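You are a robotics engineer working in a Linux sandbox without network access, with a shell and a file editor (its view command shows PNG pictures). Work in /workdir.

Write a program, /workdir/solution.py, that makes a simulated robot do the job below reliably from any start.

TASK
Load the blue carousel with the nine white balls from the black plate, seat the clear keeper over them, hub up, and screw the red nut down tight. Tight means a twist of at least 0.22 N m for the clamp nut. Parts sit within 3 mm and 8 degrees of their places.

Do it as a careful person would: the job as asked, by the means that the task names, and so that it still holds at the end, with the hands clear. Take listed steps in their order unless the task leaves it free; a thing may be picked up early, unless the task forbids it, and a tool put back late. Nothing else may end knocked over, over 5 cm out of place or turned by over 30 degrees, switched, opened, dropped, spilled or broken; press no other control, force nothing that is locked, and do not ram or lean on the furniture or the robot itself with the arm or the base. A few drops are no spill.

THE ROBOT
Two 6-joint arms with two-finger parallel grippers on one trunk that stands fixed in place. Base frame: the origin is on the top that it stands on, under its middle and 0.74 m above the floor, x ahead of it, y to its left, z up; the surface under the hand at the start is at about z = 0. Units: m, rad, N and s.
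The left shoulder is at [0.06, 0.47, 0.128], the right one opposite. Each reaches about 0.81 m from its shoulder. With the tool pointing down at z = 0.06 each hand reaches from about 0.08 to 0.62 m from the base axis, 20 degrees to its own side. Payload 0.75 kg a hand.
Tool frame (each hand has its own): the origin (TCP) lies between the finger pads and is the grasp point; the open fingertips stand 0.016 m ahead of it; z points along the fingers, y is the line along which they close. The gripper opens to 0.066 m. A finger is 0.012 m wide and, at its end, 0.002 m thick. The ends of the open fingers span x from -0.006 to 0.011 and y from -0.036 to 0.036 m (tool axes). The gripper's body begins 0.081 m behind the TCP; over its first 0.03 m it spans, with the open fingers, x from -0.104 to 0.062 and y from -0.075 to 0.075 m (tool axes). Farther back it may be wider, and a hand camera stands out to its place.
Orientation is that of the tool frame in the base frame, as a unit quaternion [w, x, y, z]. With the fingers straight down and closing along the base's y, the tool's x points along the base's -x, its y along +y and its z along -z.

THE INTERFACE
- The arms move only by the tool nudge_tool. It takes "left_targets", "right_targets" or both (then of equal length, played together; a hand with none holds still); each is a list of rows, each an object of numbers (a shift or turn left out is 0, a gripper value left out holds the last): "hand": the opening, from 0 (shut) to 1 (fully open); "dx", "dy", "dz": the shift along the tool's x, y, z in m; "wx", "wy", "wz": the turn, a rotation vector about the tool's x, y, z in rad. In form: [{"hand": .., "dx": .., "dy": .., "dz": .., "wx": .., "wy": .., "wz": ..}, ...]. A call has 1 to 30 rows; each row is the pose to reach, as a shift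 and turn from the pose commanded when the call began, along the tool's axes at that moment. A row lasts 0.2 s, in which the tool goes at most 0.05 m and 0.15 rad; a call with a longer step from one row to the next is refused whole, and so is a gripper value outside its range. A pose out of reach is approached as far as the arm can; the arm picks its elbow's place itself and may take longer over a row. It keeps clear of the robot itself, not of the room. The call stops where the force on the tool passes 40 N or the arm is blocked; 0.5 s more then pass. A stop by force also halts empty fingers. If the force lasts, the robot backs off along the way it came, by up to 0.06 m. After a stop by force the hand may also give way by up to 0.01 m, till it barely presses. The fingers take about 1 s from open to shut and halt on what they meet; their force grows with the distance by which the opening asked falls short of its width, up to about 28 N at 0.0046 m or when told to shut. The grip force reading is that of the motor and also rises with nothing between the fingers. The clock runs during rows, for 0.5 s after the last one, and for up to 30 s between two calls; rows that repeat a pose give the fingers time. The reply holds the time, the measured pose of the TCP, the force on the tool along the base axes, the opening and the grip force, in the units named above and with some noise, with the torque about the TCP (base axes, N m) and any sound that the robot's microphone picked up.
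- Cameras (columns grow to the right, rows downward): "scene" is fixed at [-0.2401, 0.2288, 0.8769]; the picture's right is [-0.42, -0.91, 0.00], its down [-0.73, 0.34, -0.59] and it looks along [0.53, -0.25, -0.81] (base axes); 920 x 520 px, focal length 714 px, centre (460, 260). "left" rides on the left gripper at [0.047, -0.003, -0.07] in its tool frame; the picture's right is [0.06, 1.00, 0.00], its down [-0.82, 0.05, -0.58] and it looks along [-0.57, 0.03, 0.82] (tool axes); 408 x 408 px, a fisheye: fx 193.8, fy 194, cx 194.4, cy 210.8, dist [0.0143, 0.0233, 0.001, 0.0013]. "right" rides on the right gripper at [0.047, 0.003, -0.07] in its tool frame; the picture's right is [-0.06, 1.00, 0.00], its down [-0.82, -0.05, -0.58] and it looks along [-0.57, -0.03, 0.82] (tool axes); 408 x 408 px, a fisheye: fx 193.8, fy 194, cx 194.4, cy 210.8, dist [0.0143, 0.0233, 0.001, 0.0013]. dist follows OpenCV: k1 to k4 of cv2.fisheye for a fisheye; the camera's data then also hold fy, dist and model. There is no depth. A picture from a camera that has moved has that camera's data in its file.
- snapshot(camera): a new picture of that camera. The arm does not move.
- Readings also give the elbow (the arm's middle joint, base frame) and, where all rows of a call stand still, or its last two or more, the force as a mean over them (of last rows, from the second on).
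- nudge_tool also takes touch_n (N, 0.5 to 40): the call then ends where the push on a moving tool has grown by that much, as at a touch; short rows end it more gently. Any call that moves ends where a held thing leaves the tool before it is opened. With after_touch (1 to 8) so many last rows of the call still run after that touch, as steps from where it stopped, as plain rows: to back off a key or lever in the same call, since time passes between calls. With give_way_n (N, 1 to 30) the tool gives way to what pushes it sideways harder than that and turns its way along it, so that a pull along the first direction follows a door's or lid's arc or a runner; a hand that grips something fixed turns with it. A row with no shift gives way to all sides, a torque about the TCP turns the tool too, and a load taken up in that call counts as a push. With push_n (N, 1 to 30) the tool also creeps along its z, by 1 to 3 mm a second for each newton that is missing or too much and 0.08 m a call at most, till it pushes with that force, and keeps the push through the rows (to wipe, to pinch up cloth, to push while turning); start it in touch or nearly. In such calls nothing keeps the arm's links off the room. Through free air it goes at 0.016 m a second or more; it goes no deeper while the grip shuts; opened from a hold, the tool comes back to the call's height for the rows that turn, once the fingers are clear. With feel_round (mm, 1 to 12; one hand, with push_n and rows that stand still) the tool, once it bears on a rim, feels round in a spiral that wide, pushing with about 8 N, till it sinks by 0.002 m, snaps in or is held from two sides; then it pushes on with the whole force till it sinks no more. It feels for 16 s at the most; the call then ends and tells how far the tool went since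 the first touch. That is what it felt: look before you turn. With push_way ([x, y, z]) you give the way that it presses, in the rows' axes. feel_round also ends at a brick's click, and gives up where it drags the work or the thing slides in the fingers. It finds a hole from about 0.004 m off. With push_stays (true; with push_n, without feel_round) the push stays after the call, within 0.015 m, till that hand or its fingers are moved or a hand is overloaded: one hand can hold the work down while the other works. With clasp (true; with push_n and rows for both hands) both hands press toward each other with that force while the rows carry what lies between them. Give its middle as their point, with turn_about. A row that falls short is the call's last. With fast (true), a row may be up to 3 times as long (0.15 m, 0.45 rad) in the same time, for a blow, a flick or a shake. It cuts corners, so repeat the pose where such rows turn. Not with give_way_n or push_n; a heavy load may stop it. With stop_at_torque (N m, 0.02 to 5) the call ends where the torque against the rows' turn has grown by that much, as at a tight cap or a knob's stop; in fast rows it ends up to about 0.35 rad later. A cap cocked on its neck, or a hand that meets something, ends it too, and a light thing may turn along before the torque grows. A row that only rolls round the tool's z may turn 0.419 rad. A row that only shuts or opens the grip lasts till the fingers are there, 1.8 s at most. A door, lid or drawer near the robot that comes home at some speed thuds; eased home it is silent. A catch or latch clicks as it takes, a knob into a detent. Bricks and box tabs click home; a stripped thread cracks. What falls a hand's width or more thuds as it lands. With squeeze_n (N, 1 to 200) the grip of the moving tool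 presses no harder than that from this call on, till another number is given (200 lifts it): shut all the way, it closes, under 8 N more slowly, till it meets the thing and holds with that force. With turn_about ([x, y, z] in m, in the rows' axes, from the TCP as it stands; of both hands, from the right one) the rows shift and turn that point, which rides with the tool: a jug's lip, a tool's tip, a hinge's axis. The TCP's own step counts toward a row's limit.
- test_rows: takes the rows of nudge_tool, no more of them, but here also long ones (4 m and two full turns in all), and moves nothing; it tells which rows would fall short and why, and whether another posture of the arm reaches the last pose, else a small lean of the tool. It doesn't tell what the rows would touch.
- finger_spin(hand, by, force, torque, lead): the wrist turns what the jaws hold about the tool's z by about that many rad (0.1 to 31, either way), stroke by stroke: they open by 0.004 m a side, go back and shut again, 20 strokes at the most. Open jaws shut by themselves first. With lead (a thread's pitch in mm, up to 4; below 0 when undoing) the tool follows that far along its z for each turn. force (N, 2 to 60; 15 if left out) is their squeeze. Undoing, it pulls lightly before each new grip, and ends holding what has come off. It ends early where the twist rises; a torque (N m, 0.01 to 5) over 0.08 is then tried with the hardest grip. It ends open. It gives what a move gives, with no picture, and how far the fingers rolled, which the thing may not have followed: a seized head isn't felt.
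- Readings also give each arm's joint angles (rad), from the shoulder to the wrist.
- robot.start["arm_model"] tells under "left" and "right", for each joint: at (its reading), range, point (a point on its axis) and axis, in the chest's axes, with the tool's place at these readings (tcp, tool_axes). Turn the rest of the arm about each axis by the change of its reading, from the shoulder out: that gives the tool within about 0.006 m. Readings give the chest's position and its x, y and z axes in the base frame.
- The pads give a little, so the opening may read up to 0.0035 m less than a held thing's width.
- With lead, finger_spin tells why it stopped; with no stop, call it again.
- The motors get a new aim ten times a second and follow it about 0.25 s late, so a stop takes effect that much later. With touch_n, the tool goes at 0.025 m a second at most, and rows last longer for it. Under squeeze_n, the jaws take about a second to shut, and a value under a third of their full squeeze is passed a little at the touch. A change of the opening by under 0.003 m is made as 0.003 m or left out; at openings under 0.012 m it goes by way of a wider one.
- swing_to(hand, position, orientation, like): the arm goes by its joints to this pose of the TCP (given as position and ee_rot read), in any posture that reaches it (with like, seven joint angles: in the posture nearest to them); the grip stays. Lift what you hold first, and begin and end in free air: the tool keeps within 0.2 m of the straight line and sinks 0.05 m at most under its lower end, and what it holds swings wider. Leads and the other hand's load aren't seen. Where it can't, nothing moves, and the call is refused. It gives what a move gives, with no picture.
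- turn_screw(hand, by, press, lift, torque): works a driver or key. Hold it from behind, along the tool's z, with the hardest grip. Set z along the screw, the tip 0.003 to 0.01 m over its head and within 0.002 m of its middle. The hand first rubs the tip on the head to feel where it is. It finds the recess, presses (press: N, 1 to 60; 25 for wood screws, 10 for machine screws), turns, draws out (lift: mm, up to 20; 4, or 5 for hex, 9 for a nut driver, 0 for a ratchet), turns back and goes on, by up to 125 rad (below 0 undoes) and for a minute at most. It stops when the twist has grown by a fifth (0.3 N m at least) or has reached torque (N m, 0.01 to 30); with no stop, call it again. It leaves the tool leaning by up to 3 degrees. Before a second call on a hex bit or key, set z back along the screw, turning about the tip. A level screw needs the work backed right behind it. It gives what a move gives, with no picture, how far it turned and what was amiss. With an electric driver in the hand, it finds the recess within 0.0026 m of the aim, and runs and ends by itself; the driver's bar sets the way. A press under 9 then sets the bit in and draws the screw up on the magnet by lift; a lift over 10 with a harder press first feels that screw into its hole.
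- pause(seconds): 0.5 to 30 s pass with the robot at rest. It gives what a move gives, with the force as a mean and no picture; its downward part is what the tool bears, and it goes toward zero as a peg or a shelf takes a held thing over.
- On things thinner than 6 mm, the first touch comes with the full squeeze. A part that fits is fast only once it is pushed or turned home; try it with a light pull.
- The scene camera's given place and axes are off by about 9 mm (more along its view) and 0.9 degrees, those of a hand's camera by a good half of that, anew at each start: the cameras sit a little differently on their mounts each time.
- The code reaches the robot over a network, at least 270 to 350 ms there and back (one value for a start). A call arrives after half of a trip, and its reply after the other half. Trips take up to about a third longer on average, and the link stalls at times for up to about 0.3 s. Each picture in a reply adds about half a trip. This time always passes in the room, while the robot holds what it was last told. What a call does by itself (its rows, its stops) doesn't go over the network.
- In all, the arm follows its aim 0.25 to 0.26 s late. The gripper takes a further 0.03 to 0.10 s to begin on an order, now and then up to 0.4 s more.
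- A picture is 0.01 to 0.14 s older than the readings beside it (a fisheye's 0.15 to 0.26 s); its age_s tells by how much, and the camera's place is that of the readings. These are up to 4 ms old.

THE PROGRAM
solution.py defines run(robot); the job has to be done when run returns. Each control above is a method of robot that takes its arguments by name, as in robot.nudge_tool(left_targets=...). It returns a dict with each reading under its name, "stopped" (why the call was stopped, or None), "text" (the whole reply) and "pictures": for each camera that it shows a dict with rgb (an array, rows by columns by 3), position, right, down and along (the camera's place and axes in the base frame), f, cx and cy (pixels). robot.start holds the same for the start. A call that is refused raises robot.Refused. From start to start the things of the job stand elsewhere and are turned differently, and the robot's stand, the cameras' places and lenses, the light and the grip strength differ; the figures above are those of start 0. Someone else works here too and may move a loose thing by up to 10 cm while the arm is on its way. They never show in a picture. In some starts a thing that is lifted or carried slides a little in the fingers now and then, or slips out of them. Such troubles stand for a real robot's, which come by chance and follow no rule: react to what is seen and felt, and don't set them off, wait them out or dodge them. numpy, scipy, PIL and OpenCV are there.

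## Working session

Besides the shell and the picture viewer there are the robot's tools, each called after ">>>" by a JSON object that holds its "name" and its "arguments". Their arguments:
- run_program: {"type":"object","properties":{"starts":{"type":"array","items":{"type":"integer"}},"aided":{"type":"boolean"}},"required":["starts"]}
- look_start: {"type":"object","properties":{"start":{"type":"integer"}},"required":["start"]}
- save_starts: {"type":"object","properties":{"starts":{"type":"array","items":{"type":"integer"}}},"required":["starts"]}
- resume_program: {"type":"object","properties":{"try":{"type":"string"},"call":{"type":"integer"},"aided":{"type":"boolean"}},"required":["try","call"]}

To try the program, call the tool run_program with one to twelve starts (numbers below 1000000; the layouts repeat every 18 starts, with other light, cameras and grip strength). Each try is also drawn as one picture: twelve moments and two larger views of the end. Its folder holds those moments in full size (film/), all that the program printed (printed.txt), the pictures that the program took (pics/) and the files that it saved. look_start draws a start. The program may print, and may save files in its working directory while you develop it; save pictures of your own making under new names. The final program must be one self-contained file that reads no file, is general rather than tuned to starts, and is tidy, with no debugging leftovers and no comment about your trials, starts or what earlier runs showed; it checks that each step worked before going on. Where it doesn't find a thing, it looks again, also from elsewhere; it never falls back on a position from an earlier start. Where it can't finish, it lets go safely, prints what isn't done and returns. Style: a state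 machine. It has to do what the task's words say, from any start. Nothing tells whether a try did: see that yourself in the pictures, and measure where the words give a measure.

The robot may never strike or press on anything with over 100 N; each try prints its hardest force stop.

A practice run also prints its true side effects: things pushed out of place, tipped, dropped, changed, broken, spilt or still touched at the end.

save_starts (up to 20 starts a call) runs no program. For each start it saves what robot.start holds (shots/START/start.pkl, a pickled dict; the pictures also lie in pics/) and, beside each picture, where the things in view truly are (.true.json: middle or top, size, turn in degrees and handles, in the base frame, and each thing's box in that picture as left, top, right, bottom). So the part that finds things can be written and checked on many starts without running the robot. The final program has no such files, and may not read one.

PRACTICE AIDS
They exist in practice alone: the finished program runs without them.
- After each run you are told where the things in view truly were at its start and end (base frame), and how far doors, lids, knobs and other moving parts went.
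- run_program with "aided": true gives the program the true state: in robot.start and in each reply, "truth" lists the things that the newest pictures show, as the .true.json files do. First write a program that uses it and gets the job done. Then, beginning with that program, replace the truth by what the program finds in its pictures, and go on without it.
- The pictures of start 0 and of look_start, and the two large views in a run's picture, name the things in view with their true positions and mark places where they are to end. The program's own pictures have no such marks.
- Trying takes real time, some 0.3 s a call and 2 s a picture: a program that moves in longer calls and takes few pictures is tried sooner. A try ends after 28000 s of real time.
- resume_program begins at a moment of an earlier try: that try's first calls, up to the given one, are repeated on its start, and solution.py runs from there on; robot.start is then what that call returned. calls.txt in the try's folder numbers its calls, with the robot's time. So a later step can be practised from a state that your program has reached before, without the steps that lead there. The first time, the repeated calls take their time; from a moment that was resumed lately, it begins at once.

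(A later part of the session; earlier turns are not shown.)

```bash
cd /workdir && wc -l src/* && cat src/a_base.py src/b_view.py src/c_parts.py
```

```text
  100 src/a_base.py
  240 src/b_view.py
  246 src/c_parts.py
  390 src/d_arm.py
  645 src/e_job.py
 1621 total
"""Load the carousel with nine balls, seat the keeper over them and screw the nut tight.

Each arm first calibrates its joints and its hand camera on its own fingers and on the
carousel. From then on every part is located by fitting its outline to a fresh picture.
The job itself is the state machine in class Job.
"""
import collections
import itertools

import cv2
import numpy as np
from scipy import ndimage
from scipy.optimize import least_squares
from scipy.spatial.transform import Rotation
import dev  #DEV

# Sizes of the parts in metres. A part's frame has its origin under its middle, z up.
BALL_R = 0.02135
SEAT_Z = 0.031                       # middle of a ball that sits in a pocket
CAROUSEL_R, FOOT_Z, DECK_Z, POCKET_R = 0.097, 0.0013, 0.016, 0.0151
BOSS_R, BOSS_Z, STUD_R, STUD_Z = 0.015, 0.0468, 0.004, 0.082
KEEPER_R, SHEET_Z, HOLE_R = 0.093, (0.0008, 0.0032), 0.01473
HUB_R, HUB_Z, HUB_EDGE_Z, BORE_R = 0.016, 0.018, 0.0168, 0.00445
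NUT_R, NUT_Z, COLLAR_Z = 0.017, 0.017, 0.005
SECTOR = 2 * np.pi / 9
RING = 0.072 * np.array([[np.cos(k * SECTOR), np.sin(k * SECTOR), 0.0] for k in range(9)])
TABLE = (-0.12, 0.70, -0.62, 0.62)   # x and y limits of the area that is searched
FULL_OPENING = 0.066
UP = np.array([0.0, 0.0, 1.0])


# ---------------------------------------------------------------- geometry

def unit(v):
    return v / np.maximum(np.linalg.norm(v, axis=-1, keepdims=True), 1e-12)


def rotation(vector):
    return cv2.Rodrigues(np.asarray(vector, float))[0]


def rotation_vector(R):
    return Rotation.from_matrix(R).as_rotvec()


def nearest_rotation(M):
    u, _, vt = np.linalg.svd(M)
    return u @ vt


def wrap(angle, period=2 * np.pi):
    return (angle + period / 2) % period - period / 2


def flat_distance(a, b):
    return np.linalg.norm((np.asarray(a) - b)[..., :2], axis=-1)


class Pose:
    """A rigid placement; pose @ x maps another pose or an array of points."""

    def __init__(self, p, R=np.eye(3)):
        self.p, self.R = np.array(p, float), np.array(R, float)

    @classmethod
    def upright(cls, p, yaw=0.0, lean=(0.0, 0.0)):
        return cls(p, rotation([lean[0], lean[1], 0.0]) @ rotation(yaw * UP))

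    def __matmul__(self, other):
        if isinstance(other, Pose):
            return Pose(self.R @ other.p + self.p, self.R @ other.R)
        return np.asarray(other) @ self.R.T + self.p

    def inverse(self):
        return Pose(-self.R.T @ self.p, self.R.T)

    def shifted(self, shift):
        return Pose(self.p + shift, self.R)

    @property
    def lean(self):
        """The horizontal rotation vector that tips the vertical onto this pose's z."""
        axis = np.cross(UP, self.R[:, 2])
        return unit(axis)[:2] * np.arctan2(np.linalg.norm(axis), self.R[2, 2])

    @property
    def tilt(self):
        return float(np.linalg.norm(self.lean))

    @property
    def yaw(self):
        level = rotation(np.r_[-self.lean, 0.0]) @ self.R
        return float(np.arctan2(level[1, 0], level[0, 0]))


FLIP = Pose(np.zeros(3), np.diag([-1.0, 1.0, -1.0]))   # from an upright frame to the tool's


def tool_down(p, yaw=0.0, lean=(0.0, 0.0)):
    return Pose.upright(p, yaw, lean) @ FLIP


# ---------------------------------------------------------------- pictures

def camera_pose(picture):
    axes = np.array([picture["right"], picture["down"], picture["along"]], float).T
    return Pose(picture["position"], nearest_rotation(axes))


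def sample(image, pixels):
    """Interpolate an image at an array of (column, row) places; zero outside it."""
    flat = np.nan_to_num(pixels, nan=-9.0).reshape(-1, 2).astype(np.float32)
    padded = np.resize(flat, (len(flat) // 512 + 1, 512, 2))
    values = cv2.remap(image, padded[..., 0], padded[..., 1], cv2.INTER_LINEAR)
    values = values.reshape((-1,) + image.shape[2:])[:len(flat)]
    return values.reshape(pixels.shape[:-1] + image.shape[2:])


def edge_strength(slope, change):
    """The size of a colour step, as far as it goes the way of change (any way if that is zero)."""
    size = np.linalg.norm(slope, axis=-1)
    return np.where(change.any(-1), np.clip(2 * np.sum(slope * change, -1), 0, size), size)


class View:
    """A picture with its lens, its camera's pose and a mask of the usable pixels."""

    def __init__(self, picture, pose=None, balance=np.ones(3)):
        self.image = (picture["rgb"] * balance).astype(np.float32)
        self.pose = pose or camera_pose(picture)
        self.focal = np.array([picture["f"], picture.get("fy", picture["f"])])
        self.centre = np.array([picture["cx"], picture["cy"]])
        self.distortion = picture.get("dist")
        self.usable = np.zeros(self.image.shape[:2], np.float32)
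        self.usable[2:-2, 2:-2] = 1
        if self.distortion is not None:
            rows, columns = np.indices(self.usable.shape)
            off_axis = np.hypot(columns - self.centre[0], rows - self.centre[1])
            self.usable[off_axis > 1.16 * self.focal[0]] = 0

    def pixels(self, points):
        local = (points - self.pose.p) @ self.pose.R
        if self.distortion is None:
            return local[..., :2] / np.maximum(local[..., 2:], 1e-3) * self.focal + self.centre
        radius = np.hypot(local[..., 0], local[..., 1]) + 1e-12
        angle = np.arctan2(radius, local[..., 2])
        bent = angle * np.polyval(np.r_[self.distortion[::-1], 1.0], angle ** 2)
        return local[..., :2] * (bent / radius)[..., None] * self.focal + self.centre

    def sees(self, pixels):
        return sample(self.usable, pixels) > 0.99

    def hide(self, polygon):
        """Mask the pixels that a polygon in space covers."""
        steps = np.linspace(0, 1, 12, endpoint=False)[:, None, None]
        dense = polygon + steps * (np.roll(polygon, -1, 0) - polygon)
        corners = self.pixels(dense.transpose(1, 0, 2).reshape(-1, 3)).round().astype(np.int32)
        cv2.fillPoly(self.usable, [corners], 0)
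        cv2.polylines(self.usable, [corners], True, 0, 4)

    def hide_sphere(self, centre, radius):
        self.hide(sphere(self.pose.p, centre, 16, radius=radius)[:, :3])

    def excess(self, channel, other):
        """How much one colour channel exceeds another, from -1 to 1."""
        a, b = self.image[..., channel], self.image[..., other]
        return (a - b) / (a + b + 25)

    def from_above(self, image, height, step):
        """A level grid over the table, an image's values on it, and where those are valid."""
        x, y = np.meshgrid(np.arange(*TABLE[:2], step), np.arange(*TABLE[2:], step), indexing="ij")
        grid = np.stack([x, y, np.full_like(x, height)], -1)
        pixels = self.pixels(grid)
        steep = flat_distance(grid, self.pose.p) < 2.2 * (self.pose.p[2] - height)
        return grid, sample(image, pixels), self.sees(pixels) & steep

    def edges(self, pixels, normals, reach, change):
        """The strongest edge across each pixel: its offset along the normal and its strength."""
        offsets = np.arange(-reach - 1, reach + 1.01, 0.5)
        lines = pixels[:, None] + offsets[None, :, None] * normals[:, None]
        sideways = normals[:, None, ::-1] * [-1, 1]
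        profile = sum(sample(self.image, lines + k * sideways) for k in (-1, 0, 1)) / 3
        strength = edge_strength(profile[:, 2:] - profile[:, :-2], change[:, None])
        clear = self.sees(lines)
        strength *= clear[:, 2:] & clear[:, :-2]
        offsets = offsets[1:-1]
        best = np.argmax((strength * (1 - 0.4 * (offsets / reach) ** 2))[:, 1:-1], 1) + 1
        before, peak, after = (strength[np.arange(len(best)), best + k] for k in (-1, 0, 1))
        between = 0.5 * (before - after) / np.minimum(before - 2 * peak + after, -1e-6)
        is_peak = (peak >= before) & (peak >= after)
        return offsets[best] + 0.5 * np.clip(between, -1, 1), peak * is_peak


def colour_balance(picture):
    """Channel gains that make the grey table top neutral in this camera's pictures."""
    view = View(picture)
    _, colours, valid = view.from_above(view.image, 0.0, 0.01)
    colours = colours[valid]
    pale = colours[colours.min(1) > 0.72 * colours.max(1)]
    if len(pale) < 50:
        return np.ones(3)
    grey = np.median(pale[pale.sum(1) >= np.percentile(pale.sum(1), 40)], 0)
    return grey.mean() / np.maximum(grey, 1)


# ---------------------------------------------------------------- outlines and their fit
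# An outline has one row per point: place, outward direction, tangent, colour change outward.

ANY = np.zeros(3)
DARKER = -unit(np.ones(3))
LESS_BLUE = unit(np.array([1.0, 0.3, -0.6]))
LESS_TEAL = unit(np.array([1.0, -0.35, -0.35]))
LESS_RED = unit(np.array([-0.7, 0.5, 0.5]))


def circle(centre, radius, count, change=ANY, axis=UP):
    first = unit(np.cross(axis, [0.6, 0.8, 0.0] if abs(axis[2]) > 0.5 else UP))
    angles = np.arange(count)[:, None] * 2 * np.pi / count
    outward = np.cos(angles) * first + np.sin(angles) * np.cross(axis, first)
    return np.hstack([centre + radius * outward, outward, np.cross(axis, outward),
                      np.tile(change, (count, 1))])


def wall(eye, centre, radius, low, high, count, change=ANY, hole=False):
    """The silhouette of an upright cylinder or bore: its lower edge where its wall shows."""
    rows = circle(centre + high * UP, radius, count, change)
    facing = np.sum(rows[:, 3:6] * (eye - rows[:, :3]), 1) > 0
    rows[facing != hole, 2] += low - high
    return rows


def sphere(eye, centre, count, change=ANY, radius=BALL_R):
    nearness = min(radius / np.linalg.norm(eye - centre), 0.7)
    axis = unit(eye - centre)
    return circle(centre + axis * radius * nearness, radius * np.sqrt(1 - nearness ** 2), count, change, axis)


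def unhidden(rows, eye, blockers):
    """The rows that are not behind any of the blocking spheres (centre, radius)."""
    for centre, radius in blockers:
        sight = rows[:, :3] - eye
        length = np.linalg.norm(sight, axis=1)
        along = sight @ (centre - eye) / length
        miss = np.sum((centre - eye) ** 2) - along ** 2
        rows = rows[(miss > radius ** 2) | (along > length - 0.002)]
    return rows


def trace(view, pose, rows):
    """For rows of an outline: their places, their pixels and their outward normals in the picture."""
    points = pose @ rows[:, :3]
    pixels = view.pixels(points)
    outward, along = (view.pixels(points + 1e-4 * rows[:, k:k + 3] @ pose.R.T) - pixels for k in (3, 6))
    normals = unit(along)[:, ::-1] * [1, -1]
    return points, pixels, normals * np.where(np.sum(normals * outward, 1) < 0, -1, 1)[:, None]


def edge_evidence(view, pose, outline, reach):
    """For the visible outline points: place, pixel, normal, offset and strength of the edge."""
    rows = outline(pose.inverse() @ view.pose.p)
    rows = rows[view.sees(view.pixels(pose @ rows[:, :3]))]
    points, pixels, normals = trace(view, pose, rows)
    if not len(rows):
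        return points, pixels, normals, np.zeros(0), np.zeros(0)
    return (points, pixels, normals) + view.edges(pixels, normals, reach, rows[:, 9:])


def support(view, pose, outline, within=0.9):
    """The share of the visible outline that lies on edges, and the number of such points."""
    *_, offsets, strengths = edge_evidence(view, pose, outline, 3.5)
    hits = int(np.sum((np.abs(offsets) < within) & (strengths > 4)))
    return hits / max(len(offsets), 1), hits


def fit(view, pose, outline, reaches, spread, expected=None):
    """Move a pose until its outline lies on the picture's edges.

    spread tells how far the pose may plausibly be from the expected one: turns about the
    base's axes, then shifts along them.
    """
    expected = expected or pose
    stiffness = 1 / np.asarray(spread, float) ** 2
    for reach in reaches:
        points, pixels, normals, offsets, strengths = edge_evidence(view, pose, outline, reach)
        if np.sum(strengths > 3) < 6:
            break
        pull = np.stack([np.sum((view.pixels(points + 1e-5 * axis) - pixels) * normals, 1)
                         for axis in np.eye(3)], 1) / 1e-5
        slope = np.hstack([np.cross(points - pose.p, pull), pull])
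        drift = np.r_[rotation_vector(pose.R @ expected.R.T), pose.p - expected.p]
        trust = np.clip((strengths - 3) / 12, 0, 1)
        step = np.zeros(6)
        for scale in np.geomspace(reach, max(0.35, reach / 7), 5):
            weights = trust / (1 + ((slope @ step - offsets) / scale) ** 2)
            step = np.linalg.solve(slope.T @ (slope * weights[:, None]) + np.diag(stiffness),
                                   slope.T @ (weights * offsets) - stiffness * drift)
        pose = Pose(pose.p + step[3:], rotation(step[:3]) @ pose.R)
    return pose


def placements(view, guesses, outline, span):
    """The guessed poses, each shifted level to where its outline meets most edges; the best first."""
    blurred = cv2.GaussianBlur(view.image, (0, 0), 1.2)
    step = 3 * np.linalg.norm(guesses[0].p - view.pose.p) / view.focal[0]
    ticks = step * np.arange(-round(span / step), round(span / step) + 1)
    shifts = np.stack(np.meshgrid(ticks, ticks, [0.0]), -1).reshape(-1, 3)
    scored = []
    for guess in guesses:
        rows = outline(guess.inverse() @ view.pose.p)
        rows = rows[::len(rows) // 140 + 1]
        points, _, normals = trace(view, guess, rows)
        pixels = view.pixels(points + shifts[:, None])
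        outside, inside = pixels + 2 * normals, pixels - 2 * normals
        strength = edge_strength(sample(blurred, outside) - sample(blurred, inside), rows[:, 9:])
        score = np.mean(np.tanh(strength / 25) * (view.sees(outside) & view.sees(inside)), 1)
        scored.append((score.max(), guess.shifted(shifts[score.argmax()])))
    return [pose for _, pose in sorted(scored, key=lambda entry: -entry[0])]


def peaks(score, floor, separation, count):
    """Index pairs of the highest local maxima of a score map."""
    found = np.argwhere((score >= ndimage.maximum_filter(score, separation)) & (score > floor))
    return [tuple(at) for at in found[np.argsort(-score[tuple(found.T)])][:count]]


def disc_candidates(view, image, height, inner, outer, floor, step, ignore=None):
    """Places where an image is higher on one level ring (least, most radius) than on another."""
    grid, values, valid = view.from_above(image, height, step)
    if ignore is not None:
        valid &= sample(ignore.astype(np.float32), view.pixels(grid)) < 0.5
    span = np.arange(-int(outer[1] / step), int(outer[1] / step) + 1) * step
    radii = np.hypot(*np.meshgrid(span, span))
    score = 0
    for (least, most), sign in ((inner, 1), (outer, -1)):
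        kernel = ((radii >= least) & (radii <= most)).astype(np.float32)
        total, seen = (cv2.filter2D(layer.astype(np.float32), -1, kernel / kernel.sum(),
                                    borderType=cv2.BORDER_CONSTANT)
                       for layer in (values * valid, valid))
        score = score + np.where(seen > 0.2, sign * total / (seen + 0.1), -1)
    return [grid[at] - height * UP for at in peaks(score, floor, int(inner[1] / step), 4)]


# ---------------------------------------------------------------- the parts

def carousel_outline(filled):
    """The outline of the open carousel with balls in the filled pockets."""
    balls = [seat + SEAT_Z * UP for seat in RING[filled]]
    blockers = [(ball, 1.06 * BALL_R) for ball in balls] + [(0.036 * UP, 1.2 * BOSS_R)]

    def outline(eye):
        rows = [wall(eye, np.zeros(3), CAROUSEL_R, FOOT_Z, DECK_Z, 120, LESS_BLUE),
                circle(BOSS_Z * UP, BOSS_R, 32)]
        rows += [sphere(eye, ball, 32, DARKER) for ball in balls]
        rows += [circle(seat + DECK_Z * UP, POCKET_R, 24) for seat in RING[~filled]]
        return unhidden(np.vstack(rows), eye, blockers)
    return outline


def covered_outline(eye, height=BOSS_Z):
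    """The rim and the holes of the keeper's sheet, by default as it sits on the carousel."""
    rows = [wall(eye, height * UP, KEEPER_R, *SHEET_Z, 120, LESS_TEAL)]
    rows += [wall(eye, seat + height * UP, HOLE_R, *SHEET_Z, 24, -LESS_TEAL, hole=True) for seat in RING]
    return unhidden(np.vstack(rows), eye, [((height + 0.01) * UP, 1.2 * HUB_R)])


def keeper_outline(eye):
    return np.vstack([covered_outline(eye, 0.0),
                      circle(HUB_EDGE_Z * UP, HUB_R, 48), circle(HUB_EDGE_Z * UP, BORE_R, 16)])


def nut_outline(eye):
    return np.vstack([wall(eye, np.zeros(3), NUT_R, COLLAR_Z, NUT_Z, 64, LESS_RED),
                      circle(NUT_Z * UP, BORE_R, 20)])


def ball_outline(eye):
    return sphere(eye, np.zeros(3), 48)


def standing(tilt, height):
    """The spread for fit of a thing that stands level, anywhere on the table."""
    return [tilt, tilt, 1.0, 0.1, 0.1, height]


ROUGH, FIXED, FINE = standing(0.1, 0.03), standing(0.03, 0.02), standing(0.015, 0.005)


def whiteness(view, centres):
    """For balls at these places: the share of white on them, and the share that is in view."""
    shares = []
    for centre in centres:
        rim = sphere(view.pose.p, centre, 16)[:, :3]
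        pixels = view.pixels(np.vstack([centre + k * (rim - centre) for k in (0.3, 0.55, 0.8)]))
        seen = view.sees(pixels)
        colours = sample(view.image, pixels)[seen]
        white = (colours.min(1) > 60) & (colours[:, 2] < 1.3 * colours[:, 0]) \
            & (colours[:, 0] < 1.6 * colours[:, 2])
        shares.append((np.sum(white) / max(len(white), 1), np.mean(seen)))
    return np.array(shares).T


def turned(pose):
    """The pose at evenly spread turns about its own z, through one sector."""
    return [pose @ Pose.upright(np.zeros(3), turn) for turn in (np.arange(12) / 12 - 0.5) * SECTOR]


def tipped(pose):
    """The pose, tipped a little and more in all directions."""
    return [Pose(pose.p, rotation(angle * way) @ pose.R) for angle in (0.14, 0.28) for way in unit(RING)]


def best_of(results, enough):
    """The best in a series of (support, pose), which ends early at one that is good enough."""
    best = (0.0, None)
    for result in results:
        best = max(best, result, key=lambda entry: entry[0])
        if best[0] > enough:
            break
    return best


def pocket_states(view, pose, known):
    """Which pockets hold a ball; pockets that are out of sight keep their known state."""
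    white, seen = whiteness(view, pose @ (RING + SEAT_Z * UP))
    return np.where(seen > 0.4, white > 0.8, known)


def find_carousel(view, spread, near, filled, covered=False):
    """The pose of the open or covered carousel, or None. Its pockets are numbered as in near."""
    def outline_at(pose):
        return covered_outline if covered else carousel_outline(pocket_states(view, pose, filled))

    def starts():
        outline = covered_outline if covered else carousel_outline(filled)
        if near:
            yield near
            yield from placements(view, turned(near), outline, 0.03)[:2]
        blue = np.clip(view.excess(2, 0), 0, 0.25)
        top = BOSS_Z if covered else DECK_Z
        for place in disc_candidates(view, blue, top, (0.0, 0.092), (0.102, 0.12), 0.03, 0.004)[:2]:
            guesses = turned(Pose.upright(place, near.yaw if near else 0.0))
            yield from placements(view, guesses, outline, 0.03)[:3]

    def refine(pose):
        level = Pose.upright(pose.p * [1, 1, 0], pose.yaw)
        for reach in (6, 4, 3, 2, 1.5):
            pose = fit(view, pose, outline_at(pose), [reach], spread, level)
        share, hits = support(view, pose, outline_at(pose))
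        dev.show(view, pose, outline_at(pose), f"{'covered' if covered else 'carousel'} {share:.2f} {hits} {pose.p[2]:.4f}")  #DEV
        stands = abs(pose.p[2]) < 0.005 + 1.5 * spread[5] and pose.tilt < 0.08 + spread[0]
        return (share if hits > 60 and stands else 0), pose

    share, pose = best_of(map(refine, starts()), 0.55)
    unmoved = near and pose and flat_distance(pose.p, near.p) < 0.004
    return pose if share > (0.36 if unmoved else 0.45) else None


def find_keeper(view, spread):
    """The pose of the keeper where it lies, on the table or askew on something, or None."""
    teal = np.clip(np.minimum(view.excess(1, 0), view.excess(2, 0)), -0.02, 0.08) * (view.excess(1, 2) < 0.04)

    def starts():
        for height in (0.0, 0.03, 0.06):
            other = (view.excess(2, 1) > 0.09 + height) | (view.image.max(2) < 45)
            for place in disc_candidates(view, teal, height + SHEET_Z[1], (0.02, 0.09), (0.097, 0.115),
                                         0.008, 0.004, other)[:2 if height else 4]:
                guesses = turned(Pose(place + height * UP))
                if height:
                    guesses = [pose for guess in guesses[::2] for pose in [guess] + tipped(guess)]
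                yield from placements(view, guesses, keeper_outline, 0.02)[:2]

    def refine(start):
        pose = fit(view, start, keeper_outline, (8, 6, 4, 3, 2, 1.5), spread if start.p[2] < 0.01 else ROUGH)
        share, hits = support(view, pose, keeper_outline, 1.2)
        dev.show(view, pose, keeper_outline, f"keeper {share:.2f} {hits} {pose.p[2]:.4f}")  #DEV
        return (share if hits > 60 else 0), pose

    share, pose = best_of(map(refine, starts()), 0.6)
    return pose if share > 0.5 else None


def redness(view):
    return np.clip(np.minimum(view.excess(0, 1), view.excess(0, 2)), 0, 0.25)


def find_nut(view, spread, height):
    """The pose of the nut where it stands at about this height, or None."""
    for place in disc_candidates(view, redness(view), height + NUT_Z - 0.003,
                                 (0.0, 0.017), (0.024, 0.034), 0.08, 0.002):
        pose = fit(view, Pose(place + height * UP), nut_outline, (8, 5, 3, 2, 1.5), spread)
        share, hits = support(view, pose, nut_outline, 1.2)
        dev.show(view, pose, nut_outline, f"nut {share:.2f} {hits}")  #DEV
        if share > 0.5 and hits > 20:
            return pose
    return None


def fit_ball(view, centre, spread):
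    """The middle of the white ball that is near this place, or None."""
    size = view.focal[0] * BALL_R / np.linalg.norm(centre - view.pose.p)
    reaches = np.maximum([0.3 * size, 0.18 * size, 0.1 * size, 0, 0], 1.5)
    pose = fit(view, Pose(centre), ball_outline, reaches, [1e-3] * 3 + list(spread))
    share, hits = support(view, pose, ball_outline)
    white, seen = whiteness(view, [pose.p])[:, 0]
    dev.show(view, pose, ball_outline, f"ball {share:.2f} {hits} {white:.2f} {pose.p[2]:.4f}")  #DEV
    return pose.p if share > 0.6 and hits >= 20 and white > 0.85 else None


def find_again(view, expected, outline, spread):
    """The pose of a part that may have slid or tipped a little from the expected one, or None."""
    def starts():
        yield expected
        shifted = [expected.shifted(height * UP) for height in (0.0, -0.005, 0.005, -0.01)]
        yield from placements(view, shifted, outline, 0.01)[:2]
        yield from placements(view, tipped(expected), outline, 0.006)[:4]

    def refine(start):
        pose = fit(view, start, outline, (8, 6, 4, 3, 2, 1.5), spread, start)
        share, hits = support(view, pose, outline)
        return (share if hits >= 20 else 0), pose

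    share, pose = best_of(map(refine, starts()), 0.65)
    dev.show(view, pose or expected, outline, f"again {share:.2f}")  #DEV
    return pose if share > 0.4 else None


def find_balls(view, slack):
    """The middles of the balls in view; slack is the doubt about their height."""
    white = cv2.GaussianBlur(view.image.min(2), (0, 0), 0.8)
    grid, level, valid = view.from_above(white, SEAT_Z - 0.004, 0.003)
    valid &= level > 70
    centres = grid[valid]
    sight = unit(centres - view.pose.p)
    first = unit(np.cross(sight, [0.6, 0.8, 0.0]))
    pixels = view.pixels(centres)
    across, along = (view.pixels(centres + BALL_R * way) - pixels for way in (first, np.cross(sight, first)))
    angles = np.arange(16)[:, None, None] * np.pi / 8
    spokes = np.cos(angles) * across + np.sin(angles) * along
    inside, outside = sample(white, pixels + 0.75 * spokes), sample(white, pixels + 1.25 * spokes)
    contrast = 0.2 * np.tanh(4 * (inside - outside) / (inside + outside + 20))
    score = np.zeros(valid.shape)
    score[valid] = np.mean(contrast * view.sees(pixels + 1.25 * spokes), 0)
    balls = []
    for at in peaks(ndimage.uniform_filter(score, 2), 0.03, 9, 30):
        ball = fit_ball(view, grid[at], (0.05, 0.05, 0.03))
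        plausible = ball is not None and BALL_R - slack < ball[2] < DECK_Z + BALL_R + slack
        if plausible and all(flat_distance(ball, other) > BALL_R for other in balls):
            balls.append(ball)
    return balls


# ---------------------------------------------------------------- the fingers, in the tool's frame

FINGER_EDGES = 1e-3 * np.array([[[-23.8, 6.2, -45.0], [-2.8, 0.3, 12.7]],     # inner
                                [[0.7, 0.0, 15.75], [5.6, 0.0, 15.75]],       # tip
                                [[8.7, 3.1, 12.9], [15.2, 17.8, -20.0]]])     # outer
FINGER_SHADE = 1e-3 * np.array([[-33, 7, -68], [-1.7, 0, 16], [8.1, 0, 16], [8.1, 2, 16],
                                [19, 26, -38], [28, 30, -46], [28, 70, -52], [28, 200, -70],
                                [-60, 200, -95], [-60, 7, -95]])


def finger_outline(opening):
    rows = []
    for side in ([1, 1, 1], [1, -1, 1]):
        for (start, end), count, outward in zip(FINGER_EDGES, (24, 5, 20),
                                                ([0, -1, 0], [0, -1, 0], [1, 0, 0])):
            places = np.linspace(start, end, count) + [0, opening / 2, 0]
            rest = np.r_[np.multiply(outward, side), unit(end - start) * side, -DARKER]
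            rows.append(np.hstack([places * side, np.tile(rest, (count, 1))]))
    rows = np.vstack(rows)
    return lambda eye: rows


def find_mount(picture, nominal, opening):
    """The hand camera's pose in the tool's frame, from the fingers in its picture, or None."""
    view, outline = View(picture, nominal), finger_outline(opening)
    rows = outline(None)
    shifts = 0.003 * (np.indices((11, 11, 11)).reshape(3, -1).T - 5)
    grey = np.log(cv2.GaussianBlur(view.image.mean(2), (0, 0), 1.5) + 20)
    beside, within = (sample(grey, view.pixels(rows[:, :3] + k * rows[:, 3:6] + shifts[:, None]))
                      for k in (0.0015, -0.0015))
    start = Pose(shifts[np.argmax(np.sum(np.clip(beside - within, 0, 1), 1))])
    fingers = fit(view, start, outline, (8, 5, 3, 2, 1.5), [0.008] * 3 + [0.05] * 3)
    share = support(view, fingers, outline)[0]
    dev.show(view, fingers, outline, f"fingers {share:.2f}")  #DEV
    return fingers.inverse() @ nominal if share > 0.75 else None
```

```bash
cd /workdir && cat src/d_arm.py build.py
```

```text
# ---------------------------------------------------------------- the arms

JOINTS = [0, 1, 3, 4, 5, 6]          # the entries of the readings that are real joints
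YAWS = np.linspace(-1.8, 1.8, 37)
WRIST = np.array([0.0, 0.0, -0.2])   # in the tool's frame
LEAST_SPAN, EASY_SPAN, FULL_SPAN = 0.22, 0.57, 0.588   # from shoulder to wrist
TRAVEL_Z = 0.125                     # at this height the hand and its load clear everything
TOUCH = 35                           # a push of this many newtons ends a descent
EASY, AWKWARD, LAST_RESORT, IMPOSSIBLE = 10.0, 30.0, 150.0, 1000.0   # costs of stances
FINGER_SPHERES = 1e-3 * np.array([   # x, y beyond half the opening, z, radius
    [-1, 1, 15, 1], [7, 1, 15, 1], [-3, 4, 4, 3], [7, 4, 4, 3], [-6, 8, -10, 5], [8, 8, -10, 5],
    [-10, 14, -30, 8], [0, 14, -30, 8], [9, 14, -30, 8], [-14, 23, -50, 11], [2, 23, -50, 11], [17, 23, -50, 11]])
BODY_SPHERES = 1e-3 * np.array([[52, 0, -78, 18]] + [[x, y, -93, 12] for x in (50, -92) for y in (0, 21, 42, 63)])


class Trouble(Exception):
    """A step did not work out; the job recovers and tries again."""


class Chain:
    """The kinematics of one arm."""

    def __init__(self, start, side):
        model, chest = start["arm_model"][side], np.array(start["chest position"])
        self.zero = np.array(model["at"])[JOINTS]
        self.axes, self.points = unit(np.array(model["axis"])[JOINTS]), np.array(model["point"])[JOINTS] + chest
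        self.tool = Pose(model["tcp"] + chest, nearest_rotation(np.array(model["tool_axes"]).T))
        self.shoulder, self.sense = self.points[1], np.sign(self.axes[0, 2])
        self.roll = np.r_[np.zeros(5), np.sign(self.axes[5] @ self.tool.R[:, 2])]

    def unfold(self, q):
        """The tool's pose, and each joint's axis and a point on it."""
        R, shift, axes, points = np.eye(3), np.zeros(3), [], []
        for axis, point, angle in zip(self.axes, self.points, q - self.zero):
            axes.append(R @ axis)
            points.append(R @ point + shift)
            R = R @ rotation(axis * angle)
            shift = points[-1] - R @ point
        return Pose(shift, R) @ self.tool, np.array(axes), np.array(points)

    def forward(self, q):
        return self.unfold(q)[0]

    def bearing(self, point):
        return np.arctan2(point[1] - self.shoulder[1], point[0] - self.shoulder[0])

    def solve(self, pose, q):
        """The joint angles near q that put the tool at a pose, or None."""
        for _ in range(25):
            at, axes, points = self.unfold(q)
            error = np.r_[pose.p - at.p, rotation_vector(pose.R @ at.R.T)]
            if np.abs(error).max() < 2e-6:
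                return q
            slope = np.hstack([np.cross(axes, at.p - points), axes])
            step = np.linalg.solve(slope @ slope.T + 1e-7 * np.eye(6), slope @ error)
            q = q + step * min(1.0, 0.3 / np.abs(step).max())
        return None


def stance(place, yaw, lean=(0.0, 0.0)):
    """A downward tool pose as six numbers, along which moves are interpolated."""
    return np.r_[place, yaw, lean]


def tool_at(stance):
    return tool_down(stance[:3], stance[3], stance[4:])


def raised(stance, height):
    return np.r_[stance[:2], height, stance[3:]]


def holds(place, hold, yaws=YAWS, pitches=(0.0,), rolls=(0.0,)):
    """The stances that bring a point of the tool (hold) to a place.

    Pitch leans the tool about the line along which the fingers close, roll about the other.
    """
    yaw, pitch, roll = (grid.ravel() for grid in np.meshgrid(yaws, pitches, rolls))
    stances = np.c_[np.tile(place, (len(yaw), 1)), yaw,
                    pitch * np.sin(yaw) + roll * np.cos(yaw), roll * np.sin(yaw) - pitch * np.cos(yaw)]
    stances[:, :3] -= tool_axes(stances) @ hold
    return stances


def tool_axes(stances):
    lean = Rotation.from_rotvec(np.c_[stances[:, 4:], np.zeros(len(stances))])
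    return (lean * Rotation.from_rotvec(stances[:, 3:4] * UP)).as_matrix() @ FLIP.R


def shortfall(value, wanted, scale):
    return (np.maximum(wanted - value, 0) / scale) ** 2


def crowding(stances, opening, balls, stud, drums):
    """A cost for how near the open hand comes to balls and to drums (radius, top) round the stud."""
    half = np.vstack([FINGER_SPHERES + [0, opening / 2, 0, 0], BODY_SPHERES])
    spheres = np.vstack([half, half * [1, -1, 1, 1]])
    points = stances[:, None, :3] + spheres[:, :3] @ tool_axes(stances).transpose(0, 2, 1)
    off_axis, height = flat_distance(points, stud), points[..., 2]
    gaps = [np.linalg.norm(points - ball, axis=2) - BALL_R for ball in balls]
    gaps += [np.hypot(np.maximum(off_axis - radius, 0), np.maximum(height - top, 0)) for radius, top in drums]
    gap = np.min(np.array(gaps) - spheres[:, 3], axis=(0, 2))
    return shortfall(gap, 0.011, 0.002) + IMPOSSIBLE * (gap < 0.003)


class Arm:
    """One arm with its gripper and camera. Its poses are true ones, as calibrated."""

    def __init__(self, robot, side):
        self.robot, self.side, self.reply = robot, side, robot.start
        self.chain = Chain(robot.start, side)
        self.offsets = np.zeros(6)
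        self.aim = None                  # the commanded joint angles, while they are known
        self.lags = 1e-3 * np.array([[2.5, 29, 22, 6, -1, 4], [-2.5, 1, 8, -2, -7, -4]])
        self.take(robot.start)
        picture = robot.start["pictures"][side]
        self.nominal_mount = self.chain.forward(self.q).inverse() @ camera_pose(picture)
        self.mount, self.balance = self.nominal_mount, colour_balance(picture)
        self.calibrated = self.gripping = False
        self.failed = []                 # stances that the arm could not take

    # -- readings

    def reading(self, name):
        return np.array(self.reply[f"{self.side}_{name}"])

    def take(self, reply):
        self.reply = reply
        R = Rotation.from_quat(np.roll(self.reading("ee_rot"), -1)).as_matrix()
        self.q = self.reading("joint angles")[JOINTS]
        self.refine(Pose(self.reading("position"), R))
        self.opening = float(self.reading("gripper_width"))

    def refine(self, read_pose):
        q = self.chain.solve(read_pose, self.q)
        if q is not None:
            self.q = q

    @property
    def pose(self):
        return self.chain.forward(self.q + self.offsets)

    @property
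    def stance(self):
        upright = self.pose @ FLIP
        wound = self.chain.sense * (self.q[0] - self.q[5])
        return stance(upright.p, wound + wrap(upright.yaw - wound), upright.lean)

    def look(self):
        """A new view from the hand's camera."""
        self.picture = self.robot.snapshot(camera=self.side)["pictures"][self.side]
        self.refine(camera_pose(self.picture) @ self.nominal_mount.inverse())
        return self.view()

    def view(self):
        """The hand camera's last picture, with the fingers masked."""
        view = View(self.picture, self.pose @ self.mount, self.balance)
        for side in (1, -1):
            view.hide(self.pose @ ((FINGER_SHADE + [0, self.opening / 2, 0]) * [1, side, 1]))
        dev.view(view, self.picture, self.side, balance=self.balance, tool=(self.pose.p, self.pose.R), opening=self.opening, q=self.q, offsets=self.offsets)  #DEV
        return view

    # -- choice of stance

    def span(self, stances):
        """The distance from the shoulder to the wrist."""
        return np.linalg.norm(stances[:, :3] + tool_axes(stances) @ WRIST - self.chain.shoulder, axis=1)

    def strain(self, stances):
        """A cost for how awkward stances are, with the lift out of them; huge if impossible."""
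        axes = tool_axes(stances)
        span = self.span(stances + [0, 0, 0.035, 0, 0, 0])
        wrists = stances[:, :3] + axes @ WRIST
        roll = np.abs(self.chain.bearing(wrists.T) - stances[:, 3])
        cost = shortfall(0.5, span, 0.035) + shortfall(EASY_SPAN, span, 0.002) + shortfall(span, 0.27, 0.04) \
            + (roll / 2.2) ** 2 + np.sum(stances[:, 4:] ** 2, 1) / 0.2 ** 2
        for post in (np.zeros(2), self.chain.shoulder[:2]):
            level = np.c_[post - stances[:, :2], np.full(len(stances), 0.09)]
            x, y, _ = np.einsum("nij,ni->jn", axes, level)
            gap = np.hypot(np.maximum(np.abs(x + 0.021) - 0.083, 0), np.maximum(np.abs(y) - 0.075, 0))
            cost += shortfall(gap, 0.075, 0.012)
        for failed in self.failed:
            cost += 20 * ((flat_distance(stances[:, :3], failed[:3]) < 0.03) & (np.abs(stances[:, 3] - failed[3]) < 0.35))
        beyond = (span > FULL_SPAN) | (self.span(stances) < LEAST_SPAN)
        return cost + IMPOSSIBLE * (beyond + 100 * (roll > 2.75))

    def best(self, stances, extra=0.0):
        """The least awkward of some stances, with its cost."""
        costs = self.strain(stances) + extra
        return costs.min(), stances[costs.argmin()]

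    def drawn_in(self, goal):
        """The stance, moved toward the shoulder as far as is needed for the arm to reach it."""
        wrist = tool_at(goal) @ WRIST - self.chain.shoulder
        excess = np.hypot(*wrist[:2]) - np.sqrt(EASY_SPAN ** 2 - wrist[2] ** 2)
        return goal - np.r_[unit(wrist[:2]) * max(excess, 0), np.zeros(4)]

    # -- moves

    def call(self, control, **arguments):
        """Use one of the robot's controls; the commanded pose is unknown afterwards."""
        self.aim = None
        try:
            self.take(getattr(self.robot, control)(**arguments))
        except self.robot.Refused as refusal:
            raise Trouble(f"the {self.side} arm refused {control}: {refusal}") from refusal
        dev.call(self, control, arguments)  #DEV
        return self.reply["stopped"]

    def nudge(self, rows, **options):
        return self.call("nudge_tool", **{f"{self.side}_targets": rows}, **options)

    def load(self, q):
        """How the lag of each joint grows with the weight that it bears in this posture."""
        points = self.chain.unfold(q)[2]
        return np.array([1, (0.1 + flat_distance(points[4], points[1])) / 0.58,
                         (0.1 + flat_distance(points[4], points[2])) / 0.39, 1, 1, 1])

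    def lag(self, q, drive):
        """Reading less command for joints that are driven down (-1), up (1) or at ease (0)."""
        return self.load(q) * (self.lags.mean(0) + drive * (self.lags[1] - self.lags[0]) / 2)

    def anchor(self):
        """Command the pose that the arm rests in, so that the commanded pose is known again."""
        aim = self.q - self.lag(self.q, 0.0)
        pose = self.chain.forward(aim)
        self.call("swing_to", hand=self.side, position=pose.p.tolist(),
                  orientation=np.roll(Rotation.from_matrix(pose.R).as_quat(), 1).tolist(),
                  like=self.reading("joint angles").tolist())
        self.aim = aim

    def rows(self, aims):
        origin = self.chain.forward(self.aim).inverse()
        steps = [origin @ self.chain.forward(aim) for aim in aims]
        return [dict(zip(("dx", "dy", "dz", "wx", "wy", "wz"), np.r_[step.p, rotation_vector(step.R)].tolist()))
                for step in steps]

    def play(self, aims, **options):
        """Command these joint angles in turn, in rows and calls of lawful length."""
        spaced = [self.aim]
        for aim in aims:
            step = self.chain.forward(spaced[-1]).inverse() @ self.chain.forward(aim)
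            count = 1 + int(max(np.linalg.norm(step.p) / 0.046, np.linalg.norm(rotation_vector(step.R)) / 0.14))
            spaced += list(np.linspace(spaced[-1], aim, count + 1)[1:])
        while len(spaced) > 1:
            count = next((k for k in range(1, len(spaced)) if k > 30 or abs(spaced[k][5] - self.aim[5]) > 2.0),
                         len(spaced))
            stopped = self.nudge(self.rows(spaced[1:count]), **options)
            if stopped or any("out of reach" in key for key in self.reply):
                raise Trouble(f"the {self.side} arm was stopped: {stopped or 'out of reach'}")
            spaced = spaced[count - 1:]
            self.aim = spaced[0]

    def joint_path(self, stances, step):
        """Joint angles along straight lines through the stances, easing in and out of each."""
        here, path = self.stance, [self.q + self.offsets]
        for there in stances:
            length = max(np.linalg.norm((there - here)[:3]) / step, np.linalg.norm((there - here)[3:]) / 0.085)
            for share in np.sin(np.linspace(0, np.pi / 2, int(np.ceil(length)) + 2)[1:]) ** 2:
                path.append(self.chain.solve(tool_at(here + share * (there - here)), path[-1]))
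                if path[-1] is None:
                    raise Trouble(f"a move is beyond the {self.side} arm's reach")
            here = there
        return np.array(path) - self.offsets

    def go(self, *stances, step=0.026, may_stop=False):
        """Move through the stances, leading each joint by the lag that its friction causes.

        A move down among the parts is slow and ends at a touch, which is a trouble unless it may stop.
        """
        if self.aim is None:
            self.anchor()
        sinking = stances[-1][2] < min(self.pose.p[2] - 0.004, TRAVEL_Z - 0.01)
        options = {"touch_n": TOUCH} if sinking else {}
        path = self.joint_path(stances, step)
        slack = 1e-3 * np.array([0.3, 0.3, 0.4, 1.2, 1.2, 3.0])
        drive, aims = np.zeros(6), []
        for before, q in zip(path, path[1:]):
            drive = np.clip(drive + (q - before) / slack, -1, 1)
            aims.append(q - self.lag(q, drive))
        try:
            self.play(aims + [aims[-1]] * 2 + [path[-1] - self.lag(path[-1], 0.0)], **options)
        except Trouble:
            if may_stop:
                return
            self.failed.append(stances[-1])
            raise
        miss = self.stance - stances[-1]
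        if np.linalg.norm(miss[:3]) > 0.03 or np.linalg.norm(miss[3:]) > 0.15:
            self.aim = None
            raise Trouble(f"the {self.side} arm did not arrive")
        seen = (self.q - aims[-1]) / self.load(self.q)
        dev.note(kind="lag", side=self.side, path=path, drive=drive, aim=aims[-1], q=self.q, lags=self.lags.copy(), load=self.load(self.q))  #DEV
        for lags, way in zip(self.lags, (-1, 1)):
            lags += 0.5 * (drive == way) * np.clip(seen - lags, -0.008, 0.008)
        dev.log("   off", 1000 * (self.stance - stances[-1]))  #DEV

    def way_up(self):
        """The stances that lead straight up out of the work and on to the height for travel."""
        here = self.stance
        lift = [here + [0, 0, 0.035, 0, 0, 0]] if here[2] < TRAVEL_Z - 0.02 else []
        return lift + [self.drawn_in(raised(here, TRAVEL_Z))] if here[2] < TRAVEL_Z - 0.04 else lift

    def travel(self, goal):
        """Go over everything to a stance at the height for travel or above."""
        self.go(*self.way_up(), self.drawn_in(raised(goal, max(goal[2], TRAVEL_Z))))

    def descend(self, goal):
        """Go down to a stance, the last part of the way upright."""
        self.go(goal + [0, 0, 0.03, 0, 0, 0], goal, step=0.014)

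    def park(self):
        home = stance([0.36, self.chain.shoulder[1], 0.22], 0.0)
        if np.linalg.norm(self.pose.p - home[:3]) > 0.06:
            self.travel(home)

    def reach(self, goal, across, along, tries=3):
        """Go to a stance and correct until it is met within these level and upright distances."""
        for _ in range(tries):
            self.go(goal, step=0.012)
            miss = self.pose.p - goal[:3]
            if np.hypot(*miss[:2]) < across and abs(miss[2]) < along:
                return True
        return False

    def work_hand(self, opening=None, rolls=(), **options):
        """Set the fingers, then roll the tool through these angles; tells why it stopped, if so."""
        aim = self.aim
        rows = [] if opening is None else [{"hand": opening / FULL_OPENING}]
        stopped = self.nudge(rows + [{"wz": float(angle)} for angle in rolls], **options)
        if not stopped and aim is not None:
            self.aim = aim + self.chain.roll * (rolls[-1] if len(rolls) else 0.0)
        return stopped

    def open_to(self, opening):
        for _ in range(3):
            if abs(self.opening - opening) < 0.0025 and not self.gripping:
                return
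            self.work_hand(opening)
            self.gripping = False
        raise Trouble(f"the {self.side} fingers do not open")

    def grip(self, width):
        """Shut the fingers; tells whether they hold a thing of this width."""
        self.gripping = True
        self.work_hand(0.0)
        if self.opening > width:
            self.work_hand(0.0)
        return self.holding(width)

    def holding(self, width):
        return self.gripping and width - 0.009 < self.opening < width + 0.002

    def twist(self):
        """The torque with which the held thing resists a clockwise turn, as a mean of some readings."""
        torques = []
        for _ in range(4):
            self.take(self.robot.pause(seconds=0.5))
            torques.append(-self.reading("wrist_torque") @ self.pose.R[:, 2])
        dev.log("   torques", np.array(torques))  #DEV
        return np.mean(torques)

    # -- calibration

    def calibrate(self, sightings, mount, rough):
        """Fit the joints' offsets and the camera's mount to sightings of the standing carousel.

        A sighting is a pair of joint readings and the carousel's pose in the camera's frame.
        Returns the carousel's pose, or None if the sightings do not agree.
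        """
        def unpack(x):
            return (mount @ Pose(x[6:9], rotation(x[9:12])),
                    Pose.upright(rough.p + np.r_[x[12:14], 0.0], rough.yaw + x[14]))

        def disagreement(x):
            camera, carousel = unpack(x)
            poses = [self.chain.forward(q + x[:6]) @ camera @ seen for q, seen in sightings]
            return np.array([np.r_[pose.p - carousel.p, 0.12 * rotation_vector(pose.R @ carousel.R.T)]
                             for pose in poses])

        spread = np.r_[[0.04] * 6, [0.0004] * 3, [0.006] * 3, 0.015, 0.015, 0.2]
        x = spread * least_squares(lambda y: np.r_[disagreement(y * spread).ravel() / 0.0004, y], np.zeros(15)).x
        dev.log("calibration", np.degrees(x[:6]), 1000 * x[6:9], np.degrees(x[9:12]), "norm", np.linalg.norm(x / spread), "misfit", 1000 * np.linalg.norm(disagreement(x), axis=1).max())  #DEV
        if np.linalg.norm(disagreement(x), axis=1).max() > 0.003 or np.linalg.norm(x / spread) > 9:
            return None
        self.offsets = x[:6]
        self.mount, carousel = unpack(x)
        return carousel
import sys,glob,re
def build(extra=None,final=False,out='solution.py',parts=None):
    files=sorted(glob.glob('src/*.py')) if parts is None else [f for f in sorted(glob.glob('src/*.py')) if f[4] in parts]
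    s=''.join(open(f).read() for f in files)
    if final: s=''.join(l for l in s.splitlines(True) if not l.rstrip().endswith('#DEV'))
    else: s=s.replace('import dev  #DEV\n',open('dev_src.py').read())
    if extra: s+='\n\n'+open(extra).read()
    open(out,'w').write(s);compile(s,out,'exec')
if __name__=='__main__':
    a=sys.argv[1:]
    if a==['final']: build(final=True)
    else: build(a[0] if a else None); build(out='lib.py')
```

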